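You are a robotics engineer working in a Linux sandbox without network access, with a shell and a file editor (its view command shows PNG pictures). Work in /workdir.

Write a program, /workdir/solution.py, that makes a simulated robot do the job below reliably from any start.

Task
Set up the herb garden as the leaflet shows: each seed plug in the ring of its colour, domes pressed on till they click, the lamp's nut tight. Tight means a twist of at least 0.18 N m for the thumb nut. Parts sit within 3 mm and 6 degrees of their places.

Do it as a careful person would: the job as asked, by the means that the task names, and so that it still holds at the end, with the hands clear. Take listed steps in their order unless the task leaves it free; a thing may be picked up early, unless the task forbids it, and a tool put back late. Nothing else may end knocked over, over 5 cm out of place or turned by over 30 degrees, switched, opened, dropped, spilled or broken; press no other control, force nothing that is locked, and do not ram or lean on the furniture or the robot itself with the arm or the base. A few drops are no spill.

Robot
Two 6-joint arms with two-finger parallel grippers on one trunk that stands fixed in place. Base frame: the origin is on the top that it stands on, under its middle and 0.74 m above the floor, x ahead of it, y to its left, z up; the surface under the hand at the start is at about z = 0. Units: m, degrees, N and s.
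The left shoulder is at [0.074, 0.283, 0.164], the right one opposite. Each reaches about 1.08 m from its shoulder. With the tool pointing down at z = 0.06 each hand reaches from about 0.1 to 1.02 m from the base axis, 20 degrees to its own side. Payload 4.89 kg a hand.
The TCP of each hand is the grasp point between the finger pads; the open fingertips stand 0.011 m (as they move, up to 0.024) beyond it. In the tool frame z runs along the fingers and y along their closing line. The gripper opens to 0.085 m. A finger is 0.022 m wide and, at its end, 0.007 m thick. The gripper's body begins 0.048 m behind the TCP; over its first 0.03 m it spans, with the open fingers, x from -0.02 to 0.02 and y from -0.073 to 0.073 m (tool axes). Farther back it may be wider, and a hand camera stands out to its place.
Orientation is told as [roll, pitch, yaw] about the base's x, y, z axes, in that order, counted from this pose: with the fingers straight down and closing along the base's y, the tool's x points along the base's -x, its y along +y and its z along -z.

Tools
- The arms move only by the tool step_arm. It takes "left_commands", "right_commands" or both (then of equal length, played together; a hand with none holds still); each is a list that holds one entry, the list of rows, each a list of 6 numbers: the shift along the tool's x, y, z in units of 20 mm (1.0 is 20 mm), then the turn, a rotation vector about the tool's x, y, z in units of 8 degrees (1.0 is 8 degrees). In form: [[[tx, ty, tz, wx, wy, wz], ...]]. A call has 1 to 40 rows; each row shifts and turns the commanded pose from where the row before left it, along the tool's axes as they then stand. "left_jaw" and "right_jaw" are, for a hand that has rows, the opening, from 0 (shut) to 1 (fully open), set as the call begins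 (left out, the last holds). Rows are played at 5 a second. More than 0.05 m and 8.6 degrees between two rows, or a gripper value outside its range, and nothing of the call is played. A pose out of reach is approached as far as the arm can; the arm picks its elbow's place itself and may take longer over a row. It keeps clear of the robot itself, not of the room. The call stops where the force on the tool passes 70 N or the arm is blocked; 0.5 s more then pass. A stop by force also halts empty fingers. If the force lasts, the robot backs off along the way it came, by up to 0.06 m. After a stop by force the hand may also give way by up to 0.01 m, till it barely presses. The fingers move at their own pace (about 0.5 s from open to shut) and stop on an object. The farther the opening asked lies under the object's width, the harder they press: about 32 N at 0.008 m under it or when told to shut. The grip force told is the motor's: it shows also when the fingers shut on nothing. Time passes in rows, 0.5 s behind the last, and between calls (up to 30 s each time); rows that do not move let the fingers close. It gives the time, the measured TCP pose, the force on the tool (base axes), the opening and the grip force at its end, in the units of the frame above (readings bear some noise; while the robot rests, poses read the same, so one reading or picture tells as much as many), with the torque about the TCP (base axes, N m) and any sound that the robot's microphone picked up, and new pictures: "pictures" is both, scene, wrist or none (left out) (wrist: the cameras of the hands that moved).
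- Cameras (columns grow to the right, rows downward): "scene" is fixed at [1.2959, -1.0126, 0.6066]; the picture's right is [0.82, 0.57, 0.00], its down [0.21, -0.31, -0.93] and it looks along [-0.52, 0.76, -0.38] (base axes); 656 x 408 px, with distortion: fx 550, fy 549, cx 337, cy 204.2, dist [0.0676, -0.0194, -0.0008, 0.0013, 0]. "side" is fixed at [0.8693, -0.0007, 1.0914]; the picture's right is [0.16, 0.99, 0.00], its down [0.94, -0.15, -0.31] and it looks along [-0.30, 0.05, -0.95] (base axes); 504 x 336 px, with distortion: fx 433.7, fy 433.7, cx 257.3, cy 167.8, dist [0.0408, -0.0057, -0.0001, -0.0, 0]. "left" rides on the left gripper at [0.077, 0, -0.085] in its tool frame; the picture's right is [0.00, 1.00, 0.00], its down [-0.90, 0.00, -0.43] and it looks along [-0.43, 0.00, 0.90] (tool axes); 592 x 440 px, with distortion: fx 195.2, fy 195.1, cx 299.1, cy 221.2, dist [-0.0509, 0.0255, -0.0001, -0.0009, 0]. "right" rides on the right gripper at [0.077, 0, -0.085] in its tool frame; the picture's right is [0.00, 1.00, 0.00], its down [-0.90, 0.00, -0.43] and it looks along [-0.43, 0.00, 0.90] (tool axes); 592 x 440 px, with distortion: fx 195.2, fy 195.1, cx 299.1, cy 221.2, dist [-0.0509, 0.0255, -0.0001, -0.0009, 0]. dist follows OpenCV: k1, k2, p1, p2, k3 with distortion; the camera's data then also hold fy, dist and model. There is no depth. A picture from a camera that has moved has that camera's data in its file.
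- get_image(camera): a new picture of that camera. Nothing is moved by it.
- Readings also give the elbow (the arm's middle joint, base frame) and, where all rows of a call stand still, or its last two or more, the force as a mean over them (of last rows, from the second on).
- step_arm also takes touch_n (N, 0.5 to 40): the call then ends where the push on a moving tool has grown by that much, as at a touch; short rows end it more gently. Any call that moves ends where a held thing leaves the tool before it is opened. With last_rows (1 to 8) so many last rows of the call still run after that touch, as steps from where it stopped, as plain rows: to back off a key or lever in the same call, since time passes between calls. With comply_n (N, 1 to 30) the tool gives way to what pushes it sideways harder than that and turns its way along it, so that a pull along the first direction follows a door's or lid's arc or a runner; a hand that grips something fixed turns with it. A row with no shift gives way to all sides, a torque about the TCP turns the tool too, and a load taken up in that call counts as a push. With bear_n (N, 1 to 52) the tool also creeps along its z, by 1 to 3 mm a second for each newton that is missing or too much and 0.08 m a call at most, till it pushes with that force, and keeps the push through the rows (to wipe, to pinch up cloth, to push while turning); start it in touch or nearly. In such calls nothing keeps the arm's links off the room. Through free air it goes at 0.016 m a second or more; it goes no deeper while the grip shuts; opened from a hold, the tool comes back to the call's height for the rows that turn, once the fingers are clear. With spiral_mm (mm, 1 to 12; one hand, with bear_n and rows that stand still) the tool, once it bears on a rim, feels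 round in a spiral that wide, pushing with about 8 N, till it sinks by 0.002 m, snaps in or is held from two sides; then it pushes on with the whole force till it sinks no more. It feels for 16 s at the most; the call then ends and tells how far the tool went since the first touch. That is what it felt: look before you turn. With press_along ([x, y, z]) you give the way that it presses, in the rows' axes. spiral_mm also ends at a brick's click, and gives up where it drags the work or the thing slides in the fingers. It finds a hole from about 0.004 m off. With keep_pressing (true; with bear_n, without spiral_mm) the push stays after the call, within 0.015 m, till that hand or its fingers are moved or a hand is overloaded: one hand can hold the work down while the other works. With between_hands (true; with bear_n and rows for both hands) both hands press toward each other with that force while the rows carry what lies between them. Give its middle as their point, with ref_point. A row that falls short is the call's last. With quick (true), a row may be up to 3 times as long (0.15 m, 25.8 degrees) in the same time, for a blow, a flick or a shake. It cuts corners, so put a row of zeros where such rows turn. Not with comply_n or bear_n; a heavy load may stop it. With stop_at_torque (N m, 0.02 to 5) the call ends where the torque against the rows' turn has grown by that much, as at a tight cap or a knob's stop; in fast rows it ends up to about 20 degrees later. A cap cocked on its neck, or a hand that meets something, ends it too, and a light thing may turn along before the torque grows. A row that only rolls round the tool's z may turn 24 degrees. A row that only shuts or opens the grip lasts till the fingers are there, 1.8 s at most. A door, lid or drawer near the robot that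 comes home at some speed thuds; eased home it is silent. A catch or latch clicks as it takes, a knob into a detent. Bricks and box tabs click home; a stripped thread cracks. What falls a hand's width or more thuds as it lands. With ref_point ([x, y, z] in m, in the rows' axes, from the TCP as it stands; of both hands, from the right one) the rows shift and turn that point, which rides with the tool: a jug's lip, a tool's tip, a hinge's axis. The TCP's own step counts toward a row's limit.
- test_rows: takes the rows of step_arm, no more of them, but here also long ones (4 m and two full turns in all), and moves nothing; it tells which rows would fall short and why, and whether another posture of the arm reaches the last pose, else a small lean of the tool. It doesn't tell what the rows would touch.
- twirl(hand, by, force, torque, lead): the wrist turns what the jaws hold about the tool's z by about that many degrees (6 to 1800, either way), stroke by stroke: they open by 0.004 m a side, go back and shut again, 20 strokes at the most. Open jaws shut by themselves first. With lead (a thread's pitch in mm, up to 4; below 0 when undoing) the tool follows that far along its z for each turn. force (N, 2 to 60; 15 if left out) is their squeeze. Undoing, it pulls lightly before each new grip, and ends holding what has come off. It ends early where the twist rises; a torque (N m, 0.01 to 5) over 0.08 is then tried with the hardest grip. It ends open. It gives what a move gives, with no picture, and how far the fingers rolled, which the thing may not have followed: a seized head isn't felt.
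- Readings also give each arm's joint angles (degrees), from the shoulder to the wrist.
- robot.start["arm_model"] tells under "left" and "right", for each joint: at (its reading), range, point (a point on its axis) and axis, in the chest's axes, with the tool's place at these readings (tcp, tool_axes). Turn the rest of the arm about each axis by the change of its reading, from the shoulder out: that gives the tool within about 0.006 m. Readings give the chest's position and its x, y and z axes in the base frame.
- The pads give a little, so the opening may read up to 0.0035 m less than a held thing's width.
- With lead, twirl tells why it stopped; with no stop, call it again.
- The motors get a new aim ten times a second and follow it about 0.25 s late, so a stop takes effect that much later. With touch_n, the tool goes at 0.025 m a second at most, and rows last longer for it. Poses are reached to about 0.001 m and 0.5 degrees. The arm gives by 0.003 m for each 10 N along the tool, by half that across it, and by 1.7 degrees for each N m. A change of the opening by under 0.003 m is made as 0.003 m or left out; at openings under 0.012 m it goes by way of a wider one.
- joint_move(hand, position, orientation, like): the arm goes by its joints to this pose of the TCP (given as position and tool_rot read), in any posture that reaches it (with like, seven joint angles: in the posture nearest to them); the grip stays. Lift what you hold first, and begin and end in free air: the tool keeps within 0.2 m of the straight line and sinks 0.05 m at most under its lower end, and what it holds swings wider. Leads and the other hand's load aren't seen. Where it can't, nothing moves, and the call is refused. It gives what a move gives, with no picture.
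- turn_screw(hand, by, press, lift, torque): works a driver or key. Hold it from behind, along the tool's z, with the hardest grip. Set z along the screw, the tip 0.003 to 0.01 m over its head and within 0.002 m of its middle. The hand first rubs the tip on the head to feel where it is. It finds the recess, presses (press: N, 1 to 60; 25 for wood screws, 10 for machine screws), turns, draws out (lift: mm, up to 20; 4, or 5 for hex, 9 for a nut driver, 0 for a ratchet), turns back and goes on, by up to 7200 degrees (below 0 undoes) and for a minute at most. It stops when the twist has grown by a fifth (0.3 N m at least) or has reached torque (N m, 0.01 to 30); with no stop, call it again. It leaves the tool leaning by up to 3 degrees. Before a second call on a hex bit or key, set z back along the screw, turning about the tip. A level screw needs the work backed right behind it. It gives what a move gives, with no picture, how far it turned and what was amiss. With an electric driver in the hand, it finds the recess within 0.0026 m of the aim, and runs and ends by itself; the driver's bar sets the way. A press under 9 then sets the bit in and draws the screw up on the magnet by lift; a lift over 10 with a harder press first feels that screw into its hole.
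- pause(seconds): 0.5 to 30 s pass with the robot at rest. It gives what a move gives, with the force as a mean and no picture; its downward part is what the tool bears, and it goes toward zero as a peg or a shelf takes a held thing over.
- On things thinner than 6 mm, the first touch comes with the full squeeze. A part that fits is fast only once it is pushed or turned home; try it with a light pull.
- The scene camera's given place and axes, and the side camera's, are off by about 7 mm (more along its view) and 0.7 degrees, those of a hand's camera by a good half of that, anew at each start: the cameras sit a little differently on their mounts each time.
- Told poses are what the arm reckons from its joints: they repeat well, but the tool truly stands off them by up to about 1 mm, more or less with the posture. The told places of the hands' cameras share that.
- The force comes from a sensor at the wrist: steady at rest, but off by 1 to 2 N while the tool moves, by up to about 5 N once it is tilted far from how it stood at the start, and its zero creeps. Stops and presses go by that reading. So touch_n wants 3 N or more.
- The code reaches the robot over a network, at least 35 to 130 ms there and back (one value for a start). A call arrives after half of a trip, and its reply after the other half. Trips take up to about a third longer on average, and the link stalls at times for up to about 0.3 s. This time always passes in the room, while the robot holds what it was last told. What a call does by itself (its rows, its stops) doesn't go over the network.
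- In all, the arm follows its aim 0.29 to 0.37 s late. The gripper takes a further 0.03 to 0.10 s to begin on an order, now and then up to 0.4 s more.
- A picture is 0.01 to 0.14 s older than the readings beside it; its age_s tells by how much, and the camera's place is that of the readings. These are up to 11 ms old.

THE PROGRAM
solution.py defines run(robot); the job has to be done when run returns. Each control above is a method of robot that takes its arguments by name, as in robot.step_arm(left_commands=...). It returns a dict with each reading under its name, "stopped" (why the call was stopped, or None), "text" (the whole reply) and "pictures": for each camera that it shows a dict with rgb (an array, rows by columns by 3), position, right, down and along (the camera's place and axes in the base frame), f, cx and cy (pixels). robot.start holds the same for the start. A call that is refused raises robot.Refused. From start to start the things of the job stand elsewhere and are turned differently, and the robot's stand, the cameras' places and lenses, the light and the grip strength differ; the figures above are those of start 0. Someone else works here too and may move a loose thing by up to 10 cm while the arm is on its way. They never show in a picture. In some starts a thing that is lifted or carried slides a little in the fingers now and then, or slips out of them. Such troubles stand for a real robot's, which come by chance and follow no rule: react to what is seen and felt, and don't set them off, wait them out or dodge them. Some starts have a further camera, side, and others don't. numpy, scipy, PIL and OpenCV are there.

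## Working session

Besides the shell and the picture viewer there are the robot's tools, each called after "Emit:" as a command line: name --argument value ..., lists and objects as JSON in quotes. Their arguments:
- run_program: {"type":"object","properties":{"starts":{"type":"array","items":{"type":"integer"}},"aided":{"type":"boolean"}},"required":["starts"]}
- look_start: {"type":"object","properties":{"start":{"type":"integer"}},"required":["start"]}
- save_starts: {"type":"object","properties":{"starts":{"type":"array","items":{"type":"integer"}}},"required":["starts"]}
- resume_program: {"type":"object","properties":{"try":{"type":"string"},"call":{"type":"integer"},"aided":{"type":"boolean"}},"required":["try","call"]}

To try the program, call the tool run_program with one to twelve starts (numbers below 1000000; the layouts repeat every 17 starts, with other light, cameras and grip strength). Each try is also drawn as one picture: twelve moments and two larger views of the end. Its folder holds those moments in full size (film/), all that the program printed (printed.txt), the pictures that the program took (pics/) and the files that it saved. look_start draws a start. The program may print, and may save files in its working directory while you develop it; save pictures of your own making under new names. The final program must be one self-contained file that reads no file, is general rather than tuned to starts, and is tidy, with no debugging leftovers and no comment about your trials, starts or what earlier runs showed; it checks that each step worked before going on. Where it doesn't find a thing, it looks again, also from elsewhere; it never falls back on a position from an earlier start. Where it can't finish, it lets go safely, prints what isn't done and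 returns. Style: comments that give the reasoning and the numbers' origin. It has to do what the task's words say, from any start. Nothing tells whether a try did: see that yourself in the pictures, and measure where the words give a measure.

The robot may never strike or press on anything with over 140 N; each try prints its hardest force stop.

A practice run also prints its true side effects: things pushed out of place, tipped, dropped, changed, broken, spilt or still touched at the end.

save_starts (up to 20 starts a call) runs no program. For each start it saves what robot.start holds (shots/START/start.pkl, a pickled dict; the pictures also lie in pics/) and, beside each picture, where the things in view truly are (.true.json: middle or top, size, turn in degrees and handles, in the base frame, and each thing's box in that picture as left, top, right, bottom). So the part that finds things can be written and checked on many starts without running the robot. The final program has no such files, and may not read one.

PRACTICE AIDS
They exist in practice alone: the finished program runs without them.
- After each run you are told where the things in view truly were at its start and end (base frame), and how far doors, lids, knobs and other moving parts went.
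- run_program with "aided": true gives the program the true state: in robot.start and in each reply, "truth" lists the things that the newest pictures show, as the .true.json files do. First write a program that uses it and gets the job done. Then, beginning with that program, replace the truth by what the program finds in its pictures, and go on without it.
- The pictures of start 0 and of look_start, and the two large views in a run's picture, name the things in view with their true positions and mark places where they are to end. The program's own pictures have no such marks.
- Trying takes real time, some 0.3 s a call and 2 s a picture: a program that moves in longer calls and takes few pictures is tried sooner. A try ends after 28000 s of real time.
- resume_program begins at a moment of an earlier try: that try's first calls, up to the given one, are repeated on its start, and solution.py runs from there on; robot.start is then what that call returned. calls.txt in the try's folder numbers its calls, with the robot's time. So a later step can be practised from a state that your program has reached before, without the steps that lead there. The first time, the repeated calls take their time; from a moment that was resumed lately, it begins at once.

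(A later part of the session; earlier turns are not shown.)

```bash
cd /workdir && cat src/2_vision.py
```

```text
# ------------------------------------------------------------------ vision

def ramp(values, start, end):
    return np.clip((values - start) / (end - start), 0, 1)


def colour_maps(rgb):
    """How much each pixel looks like each of the kit's colours, from 0 to 1.

    The table's wood fills much of every picture, so it serves as the white
    balance and the light meter. After that white plastic is neutral, and hue is
    told by u = log(green / red) and v = log(blue / green): wood (-0.16, -0.27),
    tank (0.25, -0.2), green (0.4, -0.75), purple (-0.3, 0.45), dome on wood (0.03, -0.13).
    """
    pixels = cv2.GaussianBlur(rgb.astype(np.float32), (0, 0), 0.7) + 4
    r, g, b = pixels[::3, ::3].reshape(-1, 3).T
    wood = (abs(np.log(g / r) + 0.17) < 0.12) & (abs(np.log(b / g) + 0.28) < 0.11) & (g > 70)
    usual = np.array([1.17, 1.0, 0.76])
    level = np.median(np.c_[r, g, b][wood], axis=0) if wood.mean() > 0.02 else 170 * usual
    r, g, b = cv2.split(pixels * (usual / level).astype(np.float32))
    u, v = np.log(g / r), np.log(b / g)
    green = ramp(u - v, 0.5, 0.85) * ramp(u, 0.0, 0.15)
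    tank = ramp(u, 0.04, 0.15) * (1 - ramp(u - v, 0.7, 1.0))
    top, low = np.maximum(np.maximum(r, g), b), np.minimum(np.minimum(r, g), b)
    plain = ramp(u - v, 0.35, 0.2) * ramp(v - u, 0.3, 0.15) * ramp(g, 0.5, 0.8)
    return {
        "green": green,
        "tank": tank,
        "purple": ramp(v - u, 0.1, 0.45),
        # Wood grows redder in the shade; orange is redder still at any brightness.
        "orange": ramp(0.44 * g - u - v, 0.98, 1.1) * ramp(u, -0.15, -0.25) * ramp(g, 0.25, 0.35),
        "white": ramp(v, -0.17, -0.06) * plain,
        "paper": ramp(v, -0.24, -0.16) * ramp(u, -0.14, -0.08) * plain,
        # Shadow on wood keeps the wood's hue; black plastic is neutral.
        "dark": ramp(top + 1.5 * (top - low), 0.95, 0.7) * (1 - tank * ramp(g, 0.15, 0.3))
        * np.maximum(ramp(v, -0.32, -0.2), ramp(g, 0.22, 0.15)),
        "clear": ramp(u, -0.12, -0.02) * ramp(u, 0.25, 0.15) * ramp(g, 0.4, 0.7),
    }


def sample(image, pixels):
    pixels = pixels.astype(np.float32)
    return cv2.remap(image, pixels[..., 0], pixels[..., 1], cv2.INTER_LINEAR)


class Camera:
    """Holds how a hand camera truly sits against where it is told to be."""

    def __init__(self):
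        self.mount = np.eye(4)


class View:
    """One picture of a hand camera, with the hand as it stood in it."""

    def __init__(self, picture, camera, tool, opening):
        axes = Rotation.from_matrix(np.c_[picture["right"], picture["down"], picture["along"]])
        self.told = frame(picture["position"], axes.as_matrix())
        self.picture, self.camera, self.f = picture, camera, picture["f"]
        self.hand = hand(tool, opening)
        self.size = np.array(picture["rgb"].shape[1::-1])
        self.lab = cv2.cvtColor(picture["rgb"].astype(np.float32) / 255, cv2.COLOR_RGB2Lab)
        self.maps = colour_maps(picture["rgb"])

    @property
    def pose(self):
        return self.told @ self.camera.mount

    @property
    def eye(self):
        return self.pose[:3, 3]

    def project(self, points):
        """Pixels of these points by OpenCV's lens model; far off for points out of sight."""
        picture, local = self.picture, (points - self.eye) @ self.pose[:3, :3]
        x, y = (local[..., i] / np.maximum(local[..., 2], 1e-4) for i in (0, 1))
        k1, k2, p1, p2, k3 = picture.get("dist", np.zeros(5))
        r2 = np.minimum(x * x + y * y, 4.5)     # the model holds only as far as the corners
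        radial = 1 + r2 * (k1 + r2 * (k2 + r2 * k3))
        tilt = 2 * (p1 * y + p2 * x).clip(-0.05, 0.05)
        return np.stack([self.f * (x * (radial + tilt) + p2 * r2) + picture["cx"],
                         picture.get("fy", self.f) * (y * (radial + tilt) + p1 * r2) + picture["cy"]],
                        axis=-1).clip(-1e4, 1e4)

    def shows(self, points, border=5):
        pixels = self.project(points)
        return ((pixels > border) & (pixels < self.size - border)).all(-1)

    def first_hit(self, points, solids, margin=0.0):
        """Along the rays through these points: the distance to the nearest solid and its colour."""
        eye = self.eye
        rays = unit(points - eye)
        nearest, colours = np.full(len(rays), np.inf), np.full(len(rays), None)
        for solid, pose in solids:
            middle = carry(pose, solid.middle) - eye
            near = np.flatnonzero(middle @ middle - (rays @ middle).clip(0) ** 2
                                  < (solid.radius + 2 * margin) ** 2)
            normals = solid.planes[:, :3] @ pose[:3, :3].T
            outside = normals @ (eye - pose[:3, 3]) + solid.planes[:, 3] - margin
            if not len(near) or outside.max() < 0:      # the camera's own housing hides nothing
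                continue
            slope = rays[near] @ normals.T
            cross = -outside / np.where(abs(slope) < 1e-9, 1e-9, slope)
            enter = np.where(slope < -1e-9, cross, 0).max(1)
            leave = np.where(slope < -1e-9, np.inf, cross).min(1)
            hit = (enter < leave) & (enter < nearest[near])
            nearest[near[hit]], colours[near[hit]] = enter[hit], solid.colour
        return nearest, colours


def silhouette(points, eye, step):
    """Points `step` radians apart round a convex body's outline, and the way out at each."""
    along = unit(points.mean(0) - eye)
    across = unit(np.cross(along, np.eye(3)[np.argmin(abs(along))]))
    depth = (points - eye) @ along
    if depth.min() < 0.005:
        return np.empty((0, 3)), np.empty((0, 3))
    flat = (points - eye) @ np.c_[across, np.cross(along, across)] / depth[:, None]
    order = cv2.convexHull(flat.astype(np.float32) * 1000, returnPoints=False).ravel()
    corners = points[np.r_[order, order[0]]]
    way = np.r_[0, np.cumsum(np.linalg.norm(np.diff(unit(corners - eye), axis=0), axis=1))]
    count = max(12, int(way[-1] / step))
    at = np.interp((np.arange(count) + 0.5) * way[-1] / count, way, np.arange(len(way)))
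    side = np.minimum(at.astype(int), len(order) - 1)
    edges = corners[side + 1] - corners[side]
    outline = corners[side] + (at - side)[:, None] * edges
    out = unit(np.cross(edges, outline - eye))
    return outline, out * np.sign(((outline - points.mean(0)) * out).sum(1))[:, None]


def contours(things, view, step):
    """For each piece that shows: it, its outline, the way out of its colour, and that colour."""
    eye = view.eye
    for thing in things:
        for piece in thing.kind.pieces:
            if not piece.drawn:
                continue
            points, colour = carry(thing.pose, piece.points), piece.colour
            if piece.facing is not None:
                facing = thing.pose[:3, :3] @ piece.facing
                if facing @ unit(eye - points.mean(0)) < 0.12:
                    continue
                if colour == "white" and facing[2] < 0.6:   # a side takes the table's tint
                    colour = None
            outline, out = silhouette(points, eye, step)
            if len(outline):
                yield (piece, thing.pose), outline, out * piece.side, colour


def clear_contours(things, view, others):
    """The parts of the outlines that nothing hides and that stand against another colour."""
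    solids = [s for thing in (*things, *others) if thing.kind is not DOME for s in thing.solids()]
    for (piece, pose), points, out, colour in contours(things, view, 2.5 / view.f):
        distance = np.linalg.norm(points - view.eye, axis=1)
        aside = out * (2 * distance / view.f)[:, None]
        rest = [(s, at) for s, at in solids if not (s is piece and at is pose)]
        inner, _ = view.first_hit(points - aside, rest)
        outer, behind = view.first_hit(points + aside, rest)
        fingers, _ = view.first_hit(points, view.hand.solids(), margin=1.5 * MM)
        # Rays two pixels aside meet the part's own faces a little nearer than the edge is.
        keep = np.minimum(inner, outer) > 0.975 * distance
        keep &= (fingers > distance) & view.shows(points)
        if colour is not None and piece.side > 0:
            keep &= behind != colour
        if keep.any():
            yield points[keep], out[keep], colour


def find_edges(view, points, out, colour, reach):
    """How many pixels farther out the edge lies at each point, and whether there is one."""
    size = (np.linalg.norm(points - view.eye, axis=1) / view.f)[:, None]
    start = view.project(points)
    across = view.project(points + size * out) - start
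    along = view.project(points + size * np.cross(out, unit(points - view.eye))) - start
    steps = np.arange(-reach - 2, reach + 2.01, 1 / 3)
    lines = start[:, None] + steps[:, None] * across[:, None]
    profile = sum(sample(view.lab, lines + k * along[:, None]) for k in (-1, 0, 1)) / 3
    # Colour steps are taken over 4/3 pixel, the colour on either side 2 pixels off.
    change = np.linalg.norm(profile[:, 8:-4] - profile[:, 4:-8], axis=2)
    steps = steps[6:-6]
    fitting = np.ones_like(change)
    if colour is not None:
        like = sample(view.maps[colour], lines)
        fitting = (like[:, :-12] - 0.75 * like[:, 12:]).clip(0)
    peaks = np.zeros(change.shape, bool)
    peaks[:, 1:-1] = (change[:, 1:-1] >= change[:, :-2]) & (change[:, 1:-1] > change[:, 2:])
    worth = peaks * np.sqrt(change) * fitting * np.exp(-0.5 * (steps / reach) ** 2)
    best = worth.argmax(1)[:, None]
    peak = np.take_along_axis(change, best, 1)
    weight = (change - 0.6 * peak).clip(0) * (abs(steps - steps[best]) < 1.4)
    # Grain makes steps of up to about 3 units of Lab.
    found = (worth.max(1) > 0) & (peak[:, 0] > 3) & (np.take_along_axis(fitting, best, 1)[:, 0] > 0.15)
    return (weight * steps).sum(1) / (weight.sum(1) + 1e-9), found


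def motion_rows(points, pull, pivot, axes):
    """Pixels that each edge point moves for each of the six amounts of twist()."""
    return np.c_[pull @ axes, np.cross(points - pivot, pull) @ axes]


def observe(things, view, others, reach):
    """Edge points, their pixels per metre outward, offsets, and which were found or have colour."""
    rows = [(np.empty((0, 3)), np.empty((0, 3)), np.empty(0), np.empty(0, bool), np.empty(0, bool))]
    for points, out, colour in clear_contours(things, view, others):
        pull = out * (view.f / np.linalg.norm(points - view.eye, axis=1))[:, None]
        rows.append((points, pull, *find_edges(view, points, out, colour, reach),
                     np.full(len(points), colour is not None)))
    return [np.concatenate(column) for column in zip(*rows)]


def agreement(things, view, others):
    """The share of the outline that the picture bears out to a pixel; 0 if little of it shows."""
    _, _, offsets, found, coloured = observe(things, view, others, 2)
    counted = coloured if coloured.sum() > 0.3 * len(coloured) else np.ones_like(coloured)
    return (found & (abs(offsets) < 1))[counted].sum() / max(counted.sum(), 15)


def spread(shift, lift, tilt, spin):
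    """How far a pose may be off: sideways and up in millimetres, tilt and spin in degrees."""
    return np.r_[MM * np.array([shift, shift, lift]), np.radians([tilt, tilt, spin])] + 1e-7


def fit(things, views, others, doubt, reaches=(6, 4, 2, 2), about=None, camera=None):
    """Move the things as one body till their outlines lie on the edges in all the views.

    `doubt` is how far off their pose may be, along and about the axes of the
    frame `about` (the base's axes at their middle if left out). With `camera`,
    its mount is solved as well. Returns the agreement in the view where it is worst.
    """
    about = frame(things[0].middle) if about is None else about
    pivot, axes = about[:3, 3], about[:3, :3]
    # Mounts are off by some 5 mm and 0.5 degrees. Blur and bevels make a thing
    # look up to a pixel fatter or thinner, which must not be taken for nearer or farther.
    mount = spread(0, 0, 0, 0) if camera is None else spread(6, 6, 0.6, 0.6)
    doubt = np.r_[doubt, mount, np.full(len(views), 0.6)]
    total = np.zeros(len(doubt))
    for reach in reaches:
        rows, offsets = [], []
        for view, fatter in zip(views, np.eye(len(views))):
            points, pull, offset, found, _ = observe(things, view, others, reach)
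            rows.append(np.c_[motion_rows(points, pull, pivot, axes),
                              -motion_rows(points, pull, view.eye, view.pose[:3, :3]),
                              np.tile(fatter, (len(points), 1))][found] * doubt)
            offsets.append(offset[found])
        rows, offsets, step = np.vstack(rows), np.concatenate(offsets), np.zeros(len(doubt))
        # Neighbouring points err alike, so each counts as good to a pixel only.
        for scale in (reach, reach / 2, reach / 4, reach / 5):
            weighted = rows.T / (1 + ((offsets - rows @ step) / scale) ** 2)
            step = np.linalg.solve(weighted @ rows + np.eye(len(doubt)), weighted @ offsets - total)
        total[:12] += step[:12]
        motion = twist((step * doubt)[:6], pivot, axes)
        pivot = carry(motion, pivot)
        for thing in things:
            thing.pose = motion @ thing.pose
        if camera is not None:
            camera.mount = camera.mount @ twist((step * doubt)[6:12], np.zeros(3))
    return min(agreement(things, view, others) for view in views)


def in_plain_sight(thing, view, others):
    """Whether the view shows enough of the thing, from steeply enough, to judge it by."""
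    points = thing.points
    solids = [s for other in (view.hand, *others) if other.kind is not DOME for s in other.solids()]
    free = view.first_hit(points, solids)[0] > np.linalg.norm(points - view.eye, axis=1) - 3 * MM
    inside = view.shows(points)
    return inside.mean() > 0.8 and (inside & free).mean() > 0.55 and angle(
        view.eye - thing.middle, Z) < 52


class Plan:
    """A picture laid flat on a level plane, where a thing that slides keeps its looks."""

    CELL = 2.5 * MM
    HALF = 0.55

    def __init__(self, view, height, others):
        self.view, self.height, self.others, self.maps = view, height, others, {}
        self.corner = view.eye[:2] - self.HALF
        steps = np.arange(0, 2 * self.HALF, self.CELL)
        x, y = np.meshgrid(self.corner[0] + steps, self.corner[1] + steps)
        self.points = np.dstack([x, y, np.full_like(x, height)])
        self.pixels = view.project(self.points)

    def map(self, colour):
        """That colour's map, less the hand and the known things that have the same colour."""
        if colour not in self.maps:
            alike = ("white", "paper", "clear") if colour in ("white", "clear") else (colour,)
            solids = self.view.hand.solids() + [s for thing in self.others for s in thing.solids()
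                                                if s[0].colour in alike]
            coarse = self.points[1::3, 1::3]
            depth, _ = self.view.first_hit(coarse.reshape(-1, 3), solids, margin=4 * MM)
            free = np.isinf(depth).reshape(coarse.shape[:2]).astype(np.float32)
            self.maps[colour] = (sample(self.view.maps[colour], self.pixels)
                                 * cv2.resize(free, self.points.shape[:2]))
        return self.maps[colour]

    def cells(self, points):
        """The cells in which these points show, and how much the plane magnifies them."""
        eye = self.view.eye
        scale = (eye[2] - self.height) / np.maximum(eye[2] - points[:, 2:], 0.02)
        return (eye[:2] + (points[:, :2] - eye[:2]) * scale - self.corner) / self.CELL, scale

    def blobs(self, kind, count):
        """Places where there is a patch of this kind's colour and about its size."""
        patch, size = self.map(kind.colour), kind.radius / self.CELL
        shrunk = cv2.resize(patch, None, fx=0.5, fy=0.5, interpolation=cv2.INTER_AREA)
        # The surround counts so much that the edge of a wide area, such as the floor, scores 0.
        standing_out = (cv2.GaussianBlur(shrunk, (0, 0), size / 10)
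                        - 1.7 * cv2.GaussianBlur(shrunk, (0, 0), size / 2))
        places = self.points[::2, ::2]
        standing_out *= within_reach(places)
        for _ in range(count):
            row, column = np.unravel_index(standing_out.argmax(), standing_out.shape)
            if standing_out[row, column] < 0.06:
                return
            yield places[row, column, :2]
            cv2.circle(standing_out, (int(column), int(row)), int(size / 2) + 1, 0, -1)

    def match(self, guesses, radius):
        """Slide each guess (a list of things) by up to `radius` to where its colours stand out most.

        Returns (contrast, shift) for each.
        """
        band = np.clip(guesses[0][0].kind.radius / 14, 3.5 * MM, 9 * MM)
        steps = np.arange(-radius, radius + 1e-6, max(0.8 * band, radius / 14))
        shifts = np.array([(x, y) for x in steps for y in steps if np.hypot(x, y) < 1.1 * radius])
        soft, results = {}, []
        for things in guesses:
            total, count = np.zeros(len(shifts)), 8
            step = 1.5 * band / np.linalg.norm(things[0].middle - self.view.eye)
            for _, points, out, colour in contours(things, self.view, step):
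                if colour is None:
                    continue
                if colour not in soft:
                    soft[colour] = cv2.GaussianBlur(self.map(colour), (0, 0), 0.6 * band / self.CELL)
                for sign in (1, -1):
                    cells, scale = self.cells(points - sign * band * out)
                    total += sign * sample(soft[colour],
                                           cells + shifts[:, None] * scale / self.CELL).sum(1)
                count += len(points)
            results.append((total.max() / count, np.r_[shifts[total.argmax()], 0]))
        return results


def within_reach(places):
    """The part of the table before the robot that the hands can work on from above."""
    return (places[..., 0] > 0.1) & (places[..., 0] < 0.85) & (abs(places[..., 1]) < 0.8)


def ways_to_lie(kind, place, floor):
    """The kind at this place in each of its rests, in steps of turn that move its ends by 2 cm."""
    step = np.clip(np.degrees(0.02 / kind.radius), 8, 30)
    for axis, tilt in kind.rests:
        spins = [0] if kind.round and tilt % 180 == 0 else np.arange(0, 360, step)
        for spin in spins:
            thing = Thing(kind, turn(Z, spin) @ turn(axis, tilt))
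            thing.pose[:3, 3] = *(place - thing.middle[:2]), floor - thing.foot
            yield thing


def search(kind, view, others, floor, least=0.6):
    """Poses in which this kind fits the view when it lies at about that height, the surest first.

    One thing may turn up in several, as from afar it looks much the same either way up.
    """
    plan = Plan(view, next(ways_to_lie(kind, np.zeros(2), floor)).middle[2], others)
    found = []
    for place in plan.blobs(kind, 4 if kind.radius > 0.1 else 8):
        guesses = list(ways_to_lie(kind, place, floor))
        matches = plan.match([[thing] for thing in guesses], max(0.7 * kind.radius, 0.02))
        ranked = sorted(zip(matches, guesses), key=lambda pair: -pair[0][0])
        tried = []
        for (contrast, shift), thing in ranked:
            if contrast < max(0.2, 0.65 * ranked[0][0][0]) or len(tried) == 5:
                break
            # The next step of turn leads to the same fit; other ways round deserve their own.
            axes = (2,) if kind.round else (0, 2)
            if any(all(angle(thing.pose[:3, i], pose[:3, i]) < 50 for i in axes) for pose in tried):
                continue
            tried.append(thing.pose)
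            thing.pose = shifted(thing.pose, shift)
            sure = fit([thing], [view], others, spread(20, 4, 1, 15), reaches=(8, 6, 4, 2, 2))
            if sure >= least and within_reach(thing.middle) and view.shows(thing.points).mean() > 0.6:
                found.append((sure + 0.3 * contrast, thing))
    return [thing for _, thing in sorted(found, key=lambda pair: -pair[0])]
```

```bash
cd /workdir && cat src/3_arm.py src/4_plan.py
```

```text
# -------------------------------------------------------------------- arms

class Mishap(Exception):
    """Something did not go as it should; the step may be tried again."""


DOWN = frame(axes=np.diag([-1.0, 1.0, -1.0]))   # the tool at orientation [0, 0, 0]
JOINTS = [0, 1, 3, 4, 5, 6]                     # the third of the seven told angles is no joint
LINK_RADIUS = 0.05                              # of the upper arm, the thickest link
CAMERA_OFFSET = 0.077                           # along the tool's x


def pointing_down(place, yaw=0.0):
    return frame(place) @ turn(Z, yaw) @ DOWN


def line(start, goal, roll=0.0, pace=0.028):
    """Poses for rows along a straight line, eased at both ends.

    `roll` is the part of the turn that the last joint makes, which decides the
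    way round. Easing peaks at 1.5 times the mean, and a row may hold 0.05 m and 8.6 degrees.
    """
    rest = turn_of(relative(start, goal @ turn(Z, -roll)))
    shift = goal[:3, 3] - start[:3, 3]
    count = int(max(np.linalg.norm(shift) / pace, np.linalg.norm(rest + roll * Z) / 5.4)) + 2
    evenly = np.arange(1, count + 1) / count
    return [shifted(start @ turn(rest, share) @ turn(Z, share * roll), share * shift)
            for share in evenly ** 2 * (3 - 2 * evenly)]


class Arm:
    """One arm: its readings, its kinematics, what it holds, and its plain moves."""

    def __init__(self, robot, side):
        start, model = robot.start, robot.start["arm_model"][side]
        chest = frame(start["chest position"], np.transpose(start["chest axes"]))
        self.robot, self.side, self.camera = robot, side, Camera()
        self.zero, self.limits = np.array(model["at"])[JOINTS], np.array(model["range"])[JOINTS]
        self.pivots = carry(chest, np.array(model["point"])[JOINTS])
        self.axes = np.array(model["axis"])[JOINTS] @ chest[:3, :3].T
        self.home = chest @ frame(model["tcp"], np.transpose(model["tool_axes"]))
        self.roll_sign = np.sign(self.axes[5] @ self.home[:3, 2])
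        # Out of the other hand's way: on its own side, over the height of the finished garden.
        self.parking = pointing_down((0.45, np.sign(self.pivots[0, 1]) * 0.5, 0.33))
        self.load = None        # the thing in the fingers
        self.grasp = None       # its pose in the tool's frame
        self.asked = 0.085      # the opening that the jaws were last told
        self.clicked = False
        self.read(start)

    def read(self, reply):
        roll_pitch_yaw = Rotation.from_euler("xyz", reply[f"{self.side}_tool_rot"], degrees=True)
        self.tool = frame(reply[f"{self.side}_position"], roll_pitch_yaw.as_matrix()) @ DOWN
        self.opening = reply[f"{self.side}_width"]
        self.moment = np.array(reply[f"{self.side}_moment"])
        self.stopped = reply.get("stopped")
        self.clicked |= any(line.startswith("heard") and ("snap" in line or "click" in line)
                            for line in reply.get("text", "").splitlines())
        if self.load:
            self.load.pose = self.tool @ self.grasp

    def forward(self, joints):
        """The tool's pose at these joint angles, and each joint's pivot and axis."""
        motion, pivots, axes = np.eye(4), [], []
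        for pivot, axis, change in zip(self.pivots, self.axes, np.radians(joints - self.zero)):
            pivots.append(carry(motion, pivot))
            axes.append(motion[:3, :3] @ axis)
            motion = motion @ twist(np.r_[0, 0, 0, axis * change], pivot)
        return motion @ self.home, np.array(pivots), np.array(axes)

    def solve(self, tool):
        """The joint angles for this pose in the arm's usual posture, or None if it has none."""
        joints, change = self.zero.copy(), relative(self.home, tool)
        joints[5] += self.roll_sign * np.degrees(np.arctan2(change[1, 0] - change[0, 1],
                                                            change[0, 0] + change[1, 1]))
        for _ in range(20):
            reached, pivots, axes = self.forward(joints)
            error = np.r_[tool[:3, 3] - reached[:3, 3],
                          np.radians(turn_of(tool @ np.linalg.inv(reached)))]
            if abs(error).max() < 1e-4:
                joints[5] = (joints[5] + 180) % 360 - 180
                inside = (joints > self.limits[:, 0] + 3) & (joints < self.limits[:, 1] - 3)
                return joints if inside.all() else None
            rates = np.c_[np.cross(axes, reached[:3, 3] - pivots), axes].T
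            step = np.linalg.solve(rates.T @ rates + 1e-4 * np.eye(6), rates.T @ error)
            joints += np.degrees(step / max(1, abs(step).max() / 0.5))
        return None

    def skeleton(self, joints):
        """Points along the middle of the links, from the shoulder to the gripper's body."""
        tool, pivots, axes = self.forward(joints)
        elbow = pivots[2] + axes[1] * ((pivots[1] - pivots[2]) @ axes[1])
        corners = [pivots[1], elbow, *pivots[2:], carry(tool, -0.15 * Z)]
        return np.vstack([np.linspace(a, b, 2 + int(np.linalg.norm(b - a) / 0.02))
                          for a, b in itertools.pairwise(corners)])

    def play(self, poses, opening=None, **options):
        """One call of step_arm through these poses. Raises if the load is gone afterwards."""
        steps = [relative(a, b) for a, b in itertools.pairwise([self.tool, *poses])]
        rows = [np.r_[step[:3, 3] / 0.02, turn_of(step) / 8].tolist() for step in steps]
        options[f"{self.side}_commands"] = [rows]
        if opening is not None:
            self.asked = float(np.clip(opening, 0, 0.085))
            options[f"{self.side}_jaw"] = self.asked / 0.085
        self.read(self.robot.step_arm(**options))
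        if self.load and self.empty:
            raise Mishap(f"the {self.load.kind.name} is not in the fingers")

    @property
    def empty(self):
        return self.opening < self.asked + 2 * MM

    def wait(self, rows=2, **options):
        self.play([self.tool] * rows, **options)

    def follow(self, poses, opening=None):
        """Go through these poses in free air."""
        for first in range(0, len(poses), 40):
            self.play(poses[first:first + 40], opening)
            if self.stopped and "left the tool" in self.stopped:
                # Only a jolt, since play() found the load still there: go on from here.
                rest = poses[first:]
                distances = [np.linalg.norm(relative(self.tool, pose) - np.eye(4)) for pose in rest]
                nearest = int(np.argmin(distances))
                return self.follow(line(self.tool, rest[nearest]) + rest[nearest + 1:], opening)
            if self.stopped:
                raise Mishap(f"the {self.side} arm was stopped: {self.stopped}")

    def settle(self, goal):
        """Go a short way to this pose, again if need be, till the arm is within 0.2 mm of it."""
        for _ in range(3):
            off = relative(self.tool, goal)
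            if np.linalg.norm(off[:3, 3]) < 0.2 * MM and np.linalg.norm(turn_of(off)) < 0.1:
                return
            self.follow(line(self.tool, goal, pace=0.012) + [goal])

    def rise(self, height):
        self.follow(line(self.tool, shifted(self.tool, height * Z), pace=0.02))

    def lower(self, depth):
        """Go straight down till something is touched; rows of 2.5 mm end it gently."""
        count = min(40, int(depth / 0.0025) + 1)
        self.play([shifted(self.tool, -Z * depth * (row + 1) / count) for row in range(count)],
                  touch_n=4)

    def press(self, force):
        self.wait(3, bear_n=force, press_along=(-Z @ self.tool[:3, :3]).tolist())

    def let_go(self, opening):
        self.load = None
        self.wait(3, opening=opening)

    def look(self):
        picture = self.robot.get_image(camera=self.side)["pictures"][self.side]
        return View(picture, self.camera, self.tool, self.opening)


# ---------------------------------------------------------------- planning

TRAY = 5 * MM       # the floor of the trays, over the table
SPARE = 13 * MM     # the jaws open this much wider than a part


@dataclass
class Grasp:
    arm: Arm
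    hold: np.ndarray    # the tool's pose in the part's frame
    width: float


def holds(part):
    """The ways to take this part as it lies: the tool's pose in its frame, and the width."""
    kind = part.kind
    for lean, (way, width) in itertools.product(kind.leans, kind.closings):
        axes = np.c_[np.cross(way, -Z), way, -Z] @ turn(Y, lean)[:3, :3]
        # A leaning fingertip, 22 mm wide, reaches lowest with its corner.
        slant = np.radians(abs(lean))
        beyond = MM * (kind.reach - 11 * np.sin(slant)) / np.cos(slant) - fingertip(width * MM)
        tool = part.pose @ frame(MM * np.array(kind.grip) + beyond * axes[:, 2], axes)
        short = min(part.foot, TRAY) + 1.5 * MM - hand(tool, width * MM).foot
        if angle(tool[:3, 2], -Z) < 66 and abs(tool[2, 1]) < 0.12 and short < 10 * MM:
            yield relative(part.pose, shifted(tool, max(short, 0) * Z)), width * MM


class Room:
    """What stands in one arm's way: these things, and the other arm where it parks."""

    def __init__(self, arm, other, things):
        self.arm, self.things, self.costs = arm, things, {}
        self.points = np.vstack([np.full(3, 9.0), *(thing.points for thing in things)])
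        self.other = other.skeleton(other.solve(other.parking))

    def for_links(self, joints):
        links = self.arm.skeleton(joints)
        return min(cdist(links, self.points).min(),
                   cdist(links, self.other).min() - 2 * LINK_RADIUS) - LINK_RADIUS

    def cost(self, tool, opening):
        """How little this pose of the hand is to be liked; infinite if it can't be had.

        One unit is 30 degrees of lean, or a thing 7 mm from the hand.
        """
        key = (*(tool.ravel() * 2000).round(), opening)
        if key not in self.costs:
            self.costs[key] = np.inf
            joints = self.arm.solve(tool)
            if joints is not None and (links := self.for_links(joints)) > 5 * MM:
                gaps = np.array([gap(hand(tool, opening), thing, 0.015) for thing in self.things])
                if (gaps > 1.5 * MM).all():
                    self.costs[key] = (angle(tool[:3, 2], -Z) / 30 + abs(joints[5]) / 400
                                       + 2 * ramp(gaps, 0.015, 0).sum() + 3 * ramp(links, 0.03, 0))
        return self.costs[key]

    def best_seat(self, kind, hold, seat, opening, coming_from):
        """Of the turns about z in which the part fits its seat, the best: (cost, turn)."""
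        wrist, options = self.arm.solve(coming_from)[5], [(np.inf, 0)]
        for spin in kind.spins:
            tool = shifted(seat, kind.play * MM * Z) @ turn(Z, spin) @ hold
            cost = self.cost(tool, opening)
            if np.isfinite(cost):
                # From the tank's back the camera sees socket and stud; from the front it doesn't.
                blind = 0 if kind.round else 1 - tool[:3, 0] @ seat[:3, 1]
                options.append((cost + blind + abs(self.arm.solve(tool)[5] - wrist) / 400, spin))
        return min(options)

    def best_grasp(self, part, seat):
        """The best way for this arm to take the part so that it can also set it: (cost, grasp)."""
        options = [(self.cost(part.pose @ hold, width + SPARE), hold, width)
                   for hold, width in holds(part)]
        least, best = np.inf, None
        for cost, hold, width in sorted(options, key=lambda option: option[0]):
            if cost >= least:
                break
            cost += self.best_seat(part.kind, hold, seat, width + SPARE, part.pose @ hold)[0]
            if cost < least:
                least, best = cost, Grasp(self.arm, hold, width)
        # Other things being equal, the part goes to the arm on its side.
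        return least + 4 * abs(part.middle[1] - self.arm.pivots[0, 1]), best

    def is_free(self, tool, opening, links=0.012):
        """Whether the arm can pass through this pose with room to spare.

        Hand and load stay above 9 cm, which clears any part that stands where none is known.
        """
        arm, joints = self.arm, self.arm.solve(tool)
        movers = [hand(tool, opening)] + ([Thing(arm.load.kind, tool @ arm.grasp)] if arm.load else [])
        return (joints is not None and min(mover.foot for mover in movers) > 0.09
                and self.for_links(joints) > links
                and all(gap(a, b) > 0.016 for a in movers for b in self.things))

    def above(self, tool, opening):
        """The lowest free pose at or over this one."""
        for lift in np.arange(0, 0.4, 0.01):
            if self.is_free(shifted(tool, lift * Z), opening):
                return shifted(tool, lift * Z)
        raise Mishap(f"the {self.arm.side} arm can't get there")

    def route(self, goal, opening):
        """Rows to the goal: up, across at the lowest height that is free, and down."""
        arm = self.arm
        # Where an end of the way is tight for the links, the way need not be wider.
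        links = min(0.012, *(self.for_links(joints) - 0.002 for pose in (arm.tool, goal)
                             if (joints := arm.solve(pose)) is not None), 1)
        for height in max(arm.tool[2, 3], goal[2, 3]) + np.arange(0, 0.4, 0.015):
            start, end = (shifted(pose, (height - pose[2, 3]) * Z) for pose in (arm.tool, goal))
            first, last = arm.solve(start), arm.solve(end)
            if first is None or last is None:
                continue
            across = line(start, end, arm.roll_sign * (last[5] - first[5]))
            if all(self.is_free(pose, opening, links) for pose in (end, start, *across)):
                up = line(arm.tool, start) if height > arm.tool[2, 3] else []
                return up + across + (line(end, goal) if height > goal[2, 3] else []) + [goal]
        raise Mishap(f"the {arm.side} arm finds no free way")
```

```bash
cd /workdir && cat src/5_task.py
```

```text
# -------------------------------------------------------------------- task

# Places for the TCP from which the table before the robot is searched, the likeliest first.
SPOTS = [(0.60, -0.22), (0.55, -0.34), (0.62, -0.44), (0.62, 0.20), (0.56, 0.28), (0.64, 0.36)]
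MORE_SPOTS = [(x, y) for x in (0.42, 0.55, 0.68) for y in np.arange(-0.6, 0.61, 0.15)]

# Where a part lands on a rim, it is tried again this far aside (mm): the fits leave 0.8 mm.
ASIDE = [(0, 0), (0, 0), (0.9, 0), (-0.9, 0), (0, 0.9), (0, -0.9),
         (1.4, 1.4), (-1.4, 1.4), (-1.4, -1.4), (1.4, -1.4)]

NEEDED_TWIST = 0.18     # N m, from the task


def camera_over(tool):
    """The tool set back so that the camera looks down on the place where the fingers were."""
    if tool[2, 0] < -0.2:       # leaning with the camera lowermost, it can't look straight down
        return tool
    return shifted(tool, -CAMERA_OFFSET * tool[:3, 0] * (1, 1, 0))


class Gardener:
    """Knows where everything is, and does the leaflet's steps."""

    def __init__(self, robot):
        self.robot = robot
        self.right, self.left = Arm(robot, "right"), Arm(robot, "left")
        self.fixed = []     # the leaflet, which is only to be kept clear of
        self.loose = []     # the parts that lie about or are in a hand
        self.built = {}     # the tank and what is on it, by the names in STEPS
        self.last_seen = None

    def others(self, *these):
        return [thing for thing in (*self.fixed, *self.loose, *self.built.values())
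                if thing not in these]

    def partner(self, arm):
        return self.left if arm is self.right else self.right

    def room(self, arm, *without):
        return Room(arm, self.partner(arm), self.others(arm.load, *without))

    # ---- getting about

    def park(self, arm):
        if np.linalg.norm(arm.tool - arm.parking) > 0.05:
            arm.follow(self.room(arm).route(arm.parking, arm.opening))

    def travel(self, arm, goal, opening=None):
        self.park(self.partner(arm))
        arm.follow(self.room(arm).route(goal, opening or arm.opening), opening)

    def look_from(self, arm, tool, opening=None):
        """A picture from this pose, or from as little over it as is free."""
        self.travel(arm, self.room(arm).above(tool, opening or arm.opening), opening)
        return arm.look()

    # ---- finding things

    def find_leaflet(self):
        """It stands between robot and parts, where the upper arm could lean on it."""
        # High and near, the upper arm stands steep. The picture's long side runs toward the robot.
        for arm, y, yaw in ((self.right, -0.18, 90), (self.left, 0.15, -90), (self.right, -0.35, 90)):
            view = self.look_from(arm, pointing_down((0.4, y, 0.42), yaw))
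            for leaflet in search(LEAFLET, view, [], 0, least=0.65)[:1]:
                self.fixed = [leaflet]
                return view
        return None

    def calibrate(self, arm):
        """Find how the camera sits, from four views of the tank, which stands level on the table.

        Half a turn of the wrist tells the camera's place, near and far views
        its tilt, and the shifts along the tank its turn.
        """
        tank, views = self.built["tank"], []
        arm.camera.mount = np.eye(4)
        for yaw, along, height in ((80, 0.05, 0.27), (70, -0.04, 0.13),
                                   (-100, 0.04, 0.13), (-90, -0.05, 0.27)):
            views.append(self.look_from(arm, pointing_down(carry(tank.pose, (along, 0, height)), yaw)))
            if fit([tank], views, self.others(tank), spread(15, 0, 0, 3), (12, 7, 4, 2, 2),
                   camera=arm.camera) < 0.5:
                raise Mishap("the tank is not where it was seen")

    def find_tank(self):
        for spot in sorted(MORE_SPOTS, key=lambda spot: np.hypot(spot[0] - 0.56, spot[1])):
            try:
                self.built.clear()
                arm = self.right if spot[1] < 0.2 else self.left
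                view = self.look_from(arm, pointing_down((*spot, 0.3), 80))
                for tank in search(TANK, view, self.others(), 0)[:1]:
                    self.built["tank"] = Thing(TANK, upright(tank.pose, 0))
                    self.calibrate(self.right)
                    self.calibrate(self.left)
                    return
            except Mishap as trouble:
                print(f"Looking again: {trouble}.")
        raise Mishap("the tank was not found")

    def missing(self):
        return [kind for kind, count in KIT.items()
                if sum(thing.kind is kind for thing in self.others()) < count]

    def forget_moved(self, view):
        """Strike off the loose parts that this view should show and doesn't; return them."""
        gone = [thing for thing in self.loose if in_plain_sight(thing, view, self.others(thing))
                and fit([replace(thing)], [view], self.others(thing), spread(3, 2, 1, 3)) < 0.4]
        self.loose = [thing for thing in self.loose if thing not in gone]
        return gone

    def take_stock(self, views):
        """Add the missing parts that the last view shows and an earlier one bears out."""
        self.forget_moved(views[-1])
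        for kind in self.missing() if len(views) > 1 else ():
            others, borne_out = self.others(), []
            for thing in search(kind, views[-1], others, TRAY):
                showing = [view for view in views if in_plain_sight(thing, view, others)][-3:]
                if len(showing) > 1:
                    sure = fit([thing], showing, others, spread(5, 4, 1, 3))
                    # Parts mostly lie as they were laid out, which decides where looks don't.
                    usual = abs(thing.tilt - kind.rests[0][1]) < 20
                    borne_out.append((sure + 0.12 * usual, thing))
            for sure, thing in sorted(borne_out, key=lambda pair: -pair[0]):
                if (sure > 0.65 and kind in self.missing()
                        and all(gap(thing, other) > -4 * MM for other in self.others())):
                    self.loose.append(thing)

    def survey(self, spots, done):
        """Look down from one spot after another till done() holds."""
        views = []
        for spot in spots:
            if done():
                return
            arm = self.left if spot[1] > 0 else self.right
            try:
                views.append(self.look_from(arm, pointing_down((*spot, 0.22)), 0.085))
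                self.take_stock(views)
            except Mishap as trouble:
                print(f"Looking from elsewhere: {trouble}.")

    def look_around(self, place):
        """Search for what is missing round this place: things are moved by 10 cm at most."""
        spots = [place[:2] + (0.05 + x, y) for x, y in ((0, -0.04), (0, 0.04), (-0.08, 0.1),
                                                        (-0.08, -0.1), (0.08, -0.1), (0.08, 0.1))]
        self.survey(spots, lambda: not self.missing())

    def find(self, kind):
        """The loose parts of this kind; the whole table is searched if none is known."""
        def known():
            return [thing for thing in self.loose if thing.kind is kind]

        near = self.right.tool[:2, 3] if self.last_seen is None else self.last_seen[:2]
        self.survey(sorted(MORE_SPOTS, key=lambda spot: np.linalg.norm(spot - near)), known)
        if not known():
            raise Mishap(f"no {kind.name} was found")
        return known()

    def follow_garden(self, views):
        """Fit the tank, with all that is on it, to these views; False if it isn't there."""
        garden = list(self.built.values())
        trial = [replace(thing) for thing in garden]
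        if fit(trial, views, self.others(*garden), spread(3, 0, 0, 1)) < 0.4:
            return False
        for thing, fitted in zip(garden, trial):
            thing.pose = fitted.pose
        return True

    def find_garden(self, arm):
        """The tank has been moved: find it again from above, within 12 cm and 30 degrees."""
        garden = list(self.built.values())
        middle = garden[0].middle
        for yaw in (0, 80, -80):
            view = self.look_from(arm, camera_over(pointing_down((*middle[:2], 0.3), yaw)))
            turns = [twist(np.r_[0, 0, 0, np.radians(spin) * Z], middle) for spin in range(-30, 31, 6)]
            guesses = [[Thing(thing.kind, motion @ thing.pose) for thing in garden] for motion in turns]
            matches = Plan(view, garden[0].top, []).match(guesses, 0.12)
            (_, shift), guess = max(zip(matches, guesses), key=lambda pair: pair[0][0])
            for thing in guess:
                thing.pose = shifted(thing.pose, shift)
            if fit(guess, [view], self.others(*garden), spread(15, 0, 0, 6), (10, 6, 4, 2, 2)) > 0.5:
                for thing, fitted in zip(garden, guess):
                    thing.pose = fitted.pose
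                return
        raise Mishap("the tank is not to be seen")

    # ---- handling parts

    def seat(self, support, offset, views=()):
        """The pose of a part in its seat; with views, the support is measured in them first."""
        measured = replace(support)
        if views:
            fit([measured], views, self.others(support), spread(2, 0, support.kind.wobble, 1), (3, 2, 2))
        place = carry(measured.pose, MM * np.array(offset))
        return frame(place) @ turn(Z, heading(self.built["tank"].pose))

    def measure(self, part, views):
        """Fit a loose part to close views. Standing on table or tray, its height is known."""
        sure = fit([part], views, self.others(part), spread(3, 3, 1.5, 2))
        floor = TRAY if part.foot > TRAY / 2 else 0
        if part.tilt < 5 and len(views) > 1 and abs(part.foot - floor) < 3 * MM:
            part.pose = upright(part.pose, floor)
            sure = fit([part], views, self.others(part), spread(3, 0, 0, 2), (4, 2, 2))
        return sure

    def pick(self, kind, seat):
        """Take up a part of this kind in a way in which it can be set into the seat."""
        options = [(*self.room(arm, part).best_grasp(part, seat), part)
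                   for part in self.find(kind) for arm in (self.right, self.left)]
        cost, grasp, part = min(options, key=lambda option: option[0])
        if np.isinf(cost):
            raise Mishap(f"the {kind.name} can't be taken as it lies")
        arm, opening, views = grasp.arm, grasp.width + SPARE, []
        self.last_seen = part.middle

        def over(clearance):
            tool = part.pose @ grasp.hold
            return shifted(tool, (part.top + clearance - hand(tool, opening).foot) * Z)

        # One picture from over the part and one from the last moment, since it may get moved.
        for close in (False, True):
            if close:
                self.travel(arm, over(8 * MM))
                views.append(arm.look())
            else:
                views.append(self.look_from(arm, camera_over(over(0.06)), opening))
            for moved in self.forget_moved(views[-1]):
                self.look_around(moved.middle)
                raise Mishap(f"the {moved.kind.name} was not where it had been seen")
            if self.measure(part, views) < 0.3:
                self.loose.remove(part)
                self.look_around(part.middle)
                raise Mishap(f"the {kind.name} does not look as it should")

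        arm.settle(over(8 * MM))
        height = (part.pose @ grasp.hold)[2, 3]
        arm.lower(arm.tool[2, 3] - height)
        if arm.tool[2, 3] > height + 3 * MM:
            raise Mishap(f"the fingers met something on the way to the {kind.name}")
        arm.wait(4, opening=grasp.width - kind.squeeze * MM)
        if arm.empty or abs(arm.opening - grasp.width) > 4 * MM:
            raise Mishap(f"the fingers did not close on the {kind.name}")
        # The pads have drawn the part to their middle and turned it flat to them.
        held = relative(arm.tool, part.pose)
        grip = carry(held, MM * np.array(kind.grip))
        way = held[:3, :3] @ grasp.hold[:3, 1]
        arm.load, arm.grasp = part, twist(np.r_[-grip[1] * Y, np.cross(way, Y)], grip) @ held
        return arm

    def measure_load(self, arm, view):
        """See how the part sits in the fingers: it may have slid down or swung between the pads."""
        part = arm.load
        about = arm.tool @ frame(carry(arm.grasp, MM * np.array(part.kind.grip)))
        trials = []
        for shift, swing, reaches in ((0.5, 0.5, (3, 2, 2)), (3, 8, (14, 9, 5, 3, 2))):
            trial = replace(part)
            doubt = np.r_[MM * np.array([shift, 0.2, 2 * shift]), np.radians([0.4, swing, 0.4])]
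            trials.append((fit([trial], [view], self.others(part), doubt, reaches, about), trial))
        (steady, kept), (sure, slid) = trials
        part.pose = slid.pose if sure > steady + 0.15 else kept.pose
        arm.grasp = relative(arm.tool, part.pose)

    def place(self, arm, support, offset):
        """Set the held part into its seat, and end with it there, still in the fingers."""
        part, kind = arm.load, arm.load.kind
        seat = self.seat(support, offset)
        cost, spin = self.room(arm).best_seat(kind, np.linalg.inv(arm.grasp), seat,
                                              arm.opening + SPARE, arm.tool)
        if np.isinf(cost):
            raise Mishap(f"the {kind.name} can't be set as it is held")

        def over(height, aside=(0, 0)):
            place = frame(MM * np.array([*aside, height]))
            return seat @ place @ turn(Z, spin) @ np.linalg.inv(arm.grasp)

        first = self.look_from(arm, camera_over(over(kind.entry + 25)))
        self.measure_load(arm, first)
        if not self.follow_garden([first]):
            self.find_garden(arm)
            seat = self.seat(support, offset)
            first = self.look_from(arm, camera_over(over(kind.entry + 25)))
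        seat = self.seat(support, offset, [first])
        self.travel(arm, over(kind.entry + 6))
        for aside in ASIDE:
            view = arm.look()
            self.measure_load(arm, view)
            if not self.follow_garden([view]):
                raise Mishap("the tank is not where it was")
            seat = self.seat(support, offset, [first, view])
            arm.settle(over(kind.entry + 6, aside))
            arm.lower(MM * (kind.entry + 9))
            if part.pose[2, 3] > seat[2, 3] + kind.play * MM:
                arm.press(6)    # under the 7 N that move the tank; enough to slip off a bevel
            if part.pose[2, 3] < seat[2, 3] + kind.play * MM:
                return seat @ turn(Z, spin)
            arm.rise(seat[2, 3] + MM * (kind.entry + 6) - part.pose[2, 3])
        raise Mishap(f"the {kind.name} does not go in")

    def click(self, arm):
        """Press harder and harder till the dome clicks, which takes 5 to 45 N."""
        for force in (12, 22, 32, 42, 52):
            if not arm.clicked:
                arm.press(force)
        return arm.clicked

    def press_dome(self, arm, dome):
        if self.click(arm):
            return
        # It has slid in the fingers: press on its top with the fingertips shut instead.
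        arm.let_go(arm.opening + SPARE)
        arm.rise(0.04)
        arm.wait(4, opening=0)
        arm.lower(0.04)
        if not self.click(arm):
            raise Mishap("the dome did not click")

    def tighten(self, arm):
        """Run the nut down its six turns of 1 mm, to a twist well over the one asked for."""
        arm.press(4)
        arm.load = None
        for _ in range(5):
            arm.read(self.robot.twirl(hand=arm.side, by=1800, force=15, lead=1.0,
                                      torque=1.4 * NEEDED_TWIST))
            if arm.stopped:
                break
        if "twist" not in (arm.stopped or ""):
            raise Mishap("the nut did not come tight")

    def sits(self, arm, part):
        """Whether the pictures show this part in its seat; if so, it gets the measured pose."""
        tool = frame((*part.middle[:2], part.top + 0.05)) @ pointing_down((0, 0, 0), heading(
            arm.tool @ DOWN))
        for pose in (tool, camera_over(tool)):
            view, seen = self.look_from(arm, pose), replace(part)
            sure = fit([seen], [view], self.others(part), spread(1.5, 1, part.kind.wobble, 1))
            if sure > 0.4 and np.linalg.norm(seen.pose[:3, 3] - part.pose[:3, 3]) < 3 * MM:
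                part.pose = seen.pose
                return True
        return False

    def free_hands(self):
        """After a mishap: set down what is held where it came from, open, and look for what fell."""
        for arm in (self.right, self.left):
            part = arm.load
            if part and not arm.empty:
                self.travel(arm, self.room(arm).above(self.taken_from @ np.linalg.inv(arm.grasp),
                                                      arm.opening))
                arm.follow(line(arm.tool, shifted(self.taken_from, 0.015 * Z) @ np.linalg.inv(arm.grasp)))
                arm.lower(0.025)
                arm.let_go(arm.opening + SPARE)
            elif part:
                arm.let_go(0.085)
                self.loose.remove(part)
                self.last_seen = part.middle
                self.look_around(part.middle)

    def mount(self, name, kind, support, offset):
        arm = self.pick(kind, self.seat(support, offset))
        part, arm.clicked = arm.load, False
        self.taken_from = part.pose
        seat = self.place(arm, support, offset)
        if kind is DOME:
            self.press_dome(arm, part)
        if kind is NUT:
            self.tighten(arm)
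        else:
            arm.let_go(arm.opening + SPARE)
        part.pose = seat
        if not self.sits(arm, part):
            self.loose.remove(part)
            raise Mishap(f"the {name} is not to be seen in its seat")
        self.loose.remove(part)
        self.built[name] = part

    def build(self):
        view = self.find_leaflet()
        self.find_tank()
        if view:    # taken before the camera was calibrated
            fit(self.fixed, [view], [], spread(10, 1, 0, 2))
        self.survey(SPOTS, lambda: not self.missing())
        for name, kind, support, offset in STEPS:
            for _ in range(6):
                try:
                    self.mount(name, kind, self.built[support], offset)
                    print(f"Done: {name}.")
                    break
                except Mishap as trouble:
                    print(f"The {name} has to be tried again: {trouble}.")
                    self.free_hands()
            else:
                raise Mishap(f"the {name} could not be fitted")


def run(robot):
    gardener = Gardener(robot)
    try:
        gardener.build()
    except (Mishap, robot.Refused) as trouble:
        left = [name for name, *_ in STEPS if name not in gardener.built]
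        print(f"Stopped: {trouble}. Not done: {', '.join(left)}.")
    for arm in (gardener.right, gardener.left):
        gardener.park(arm)
```

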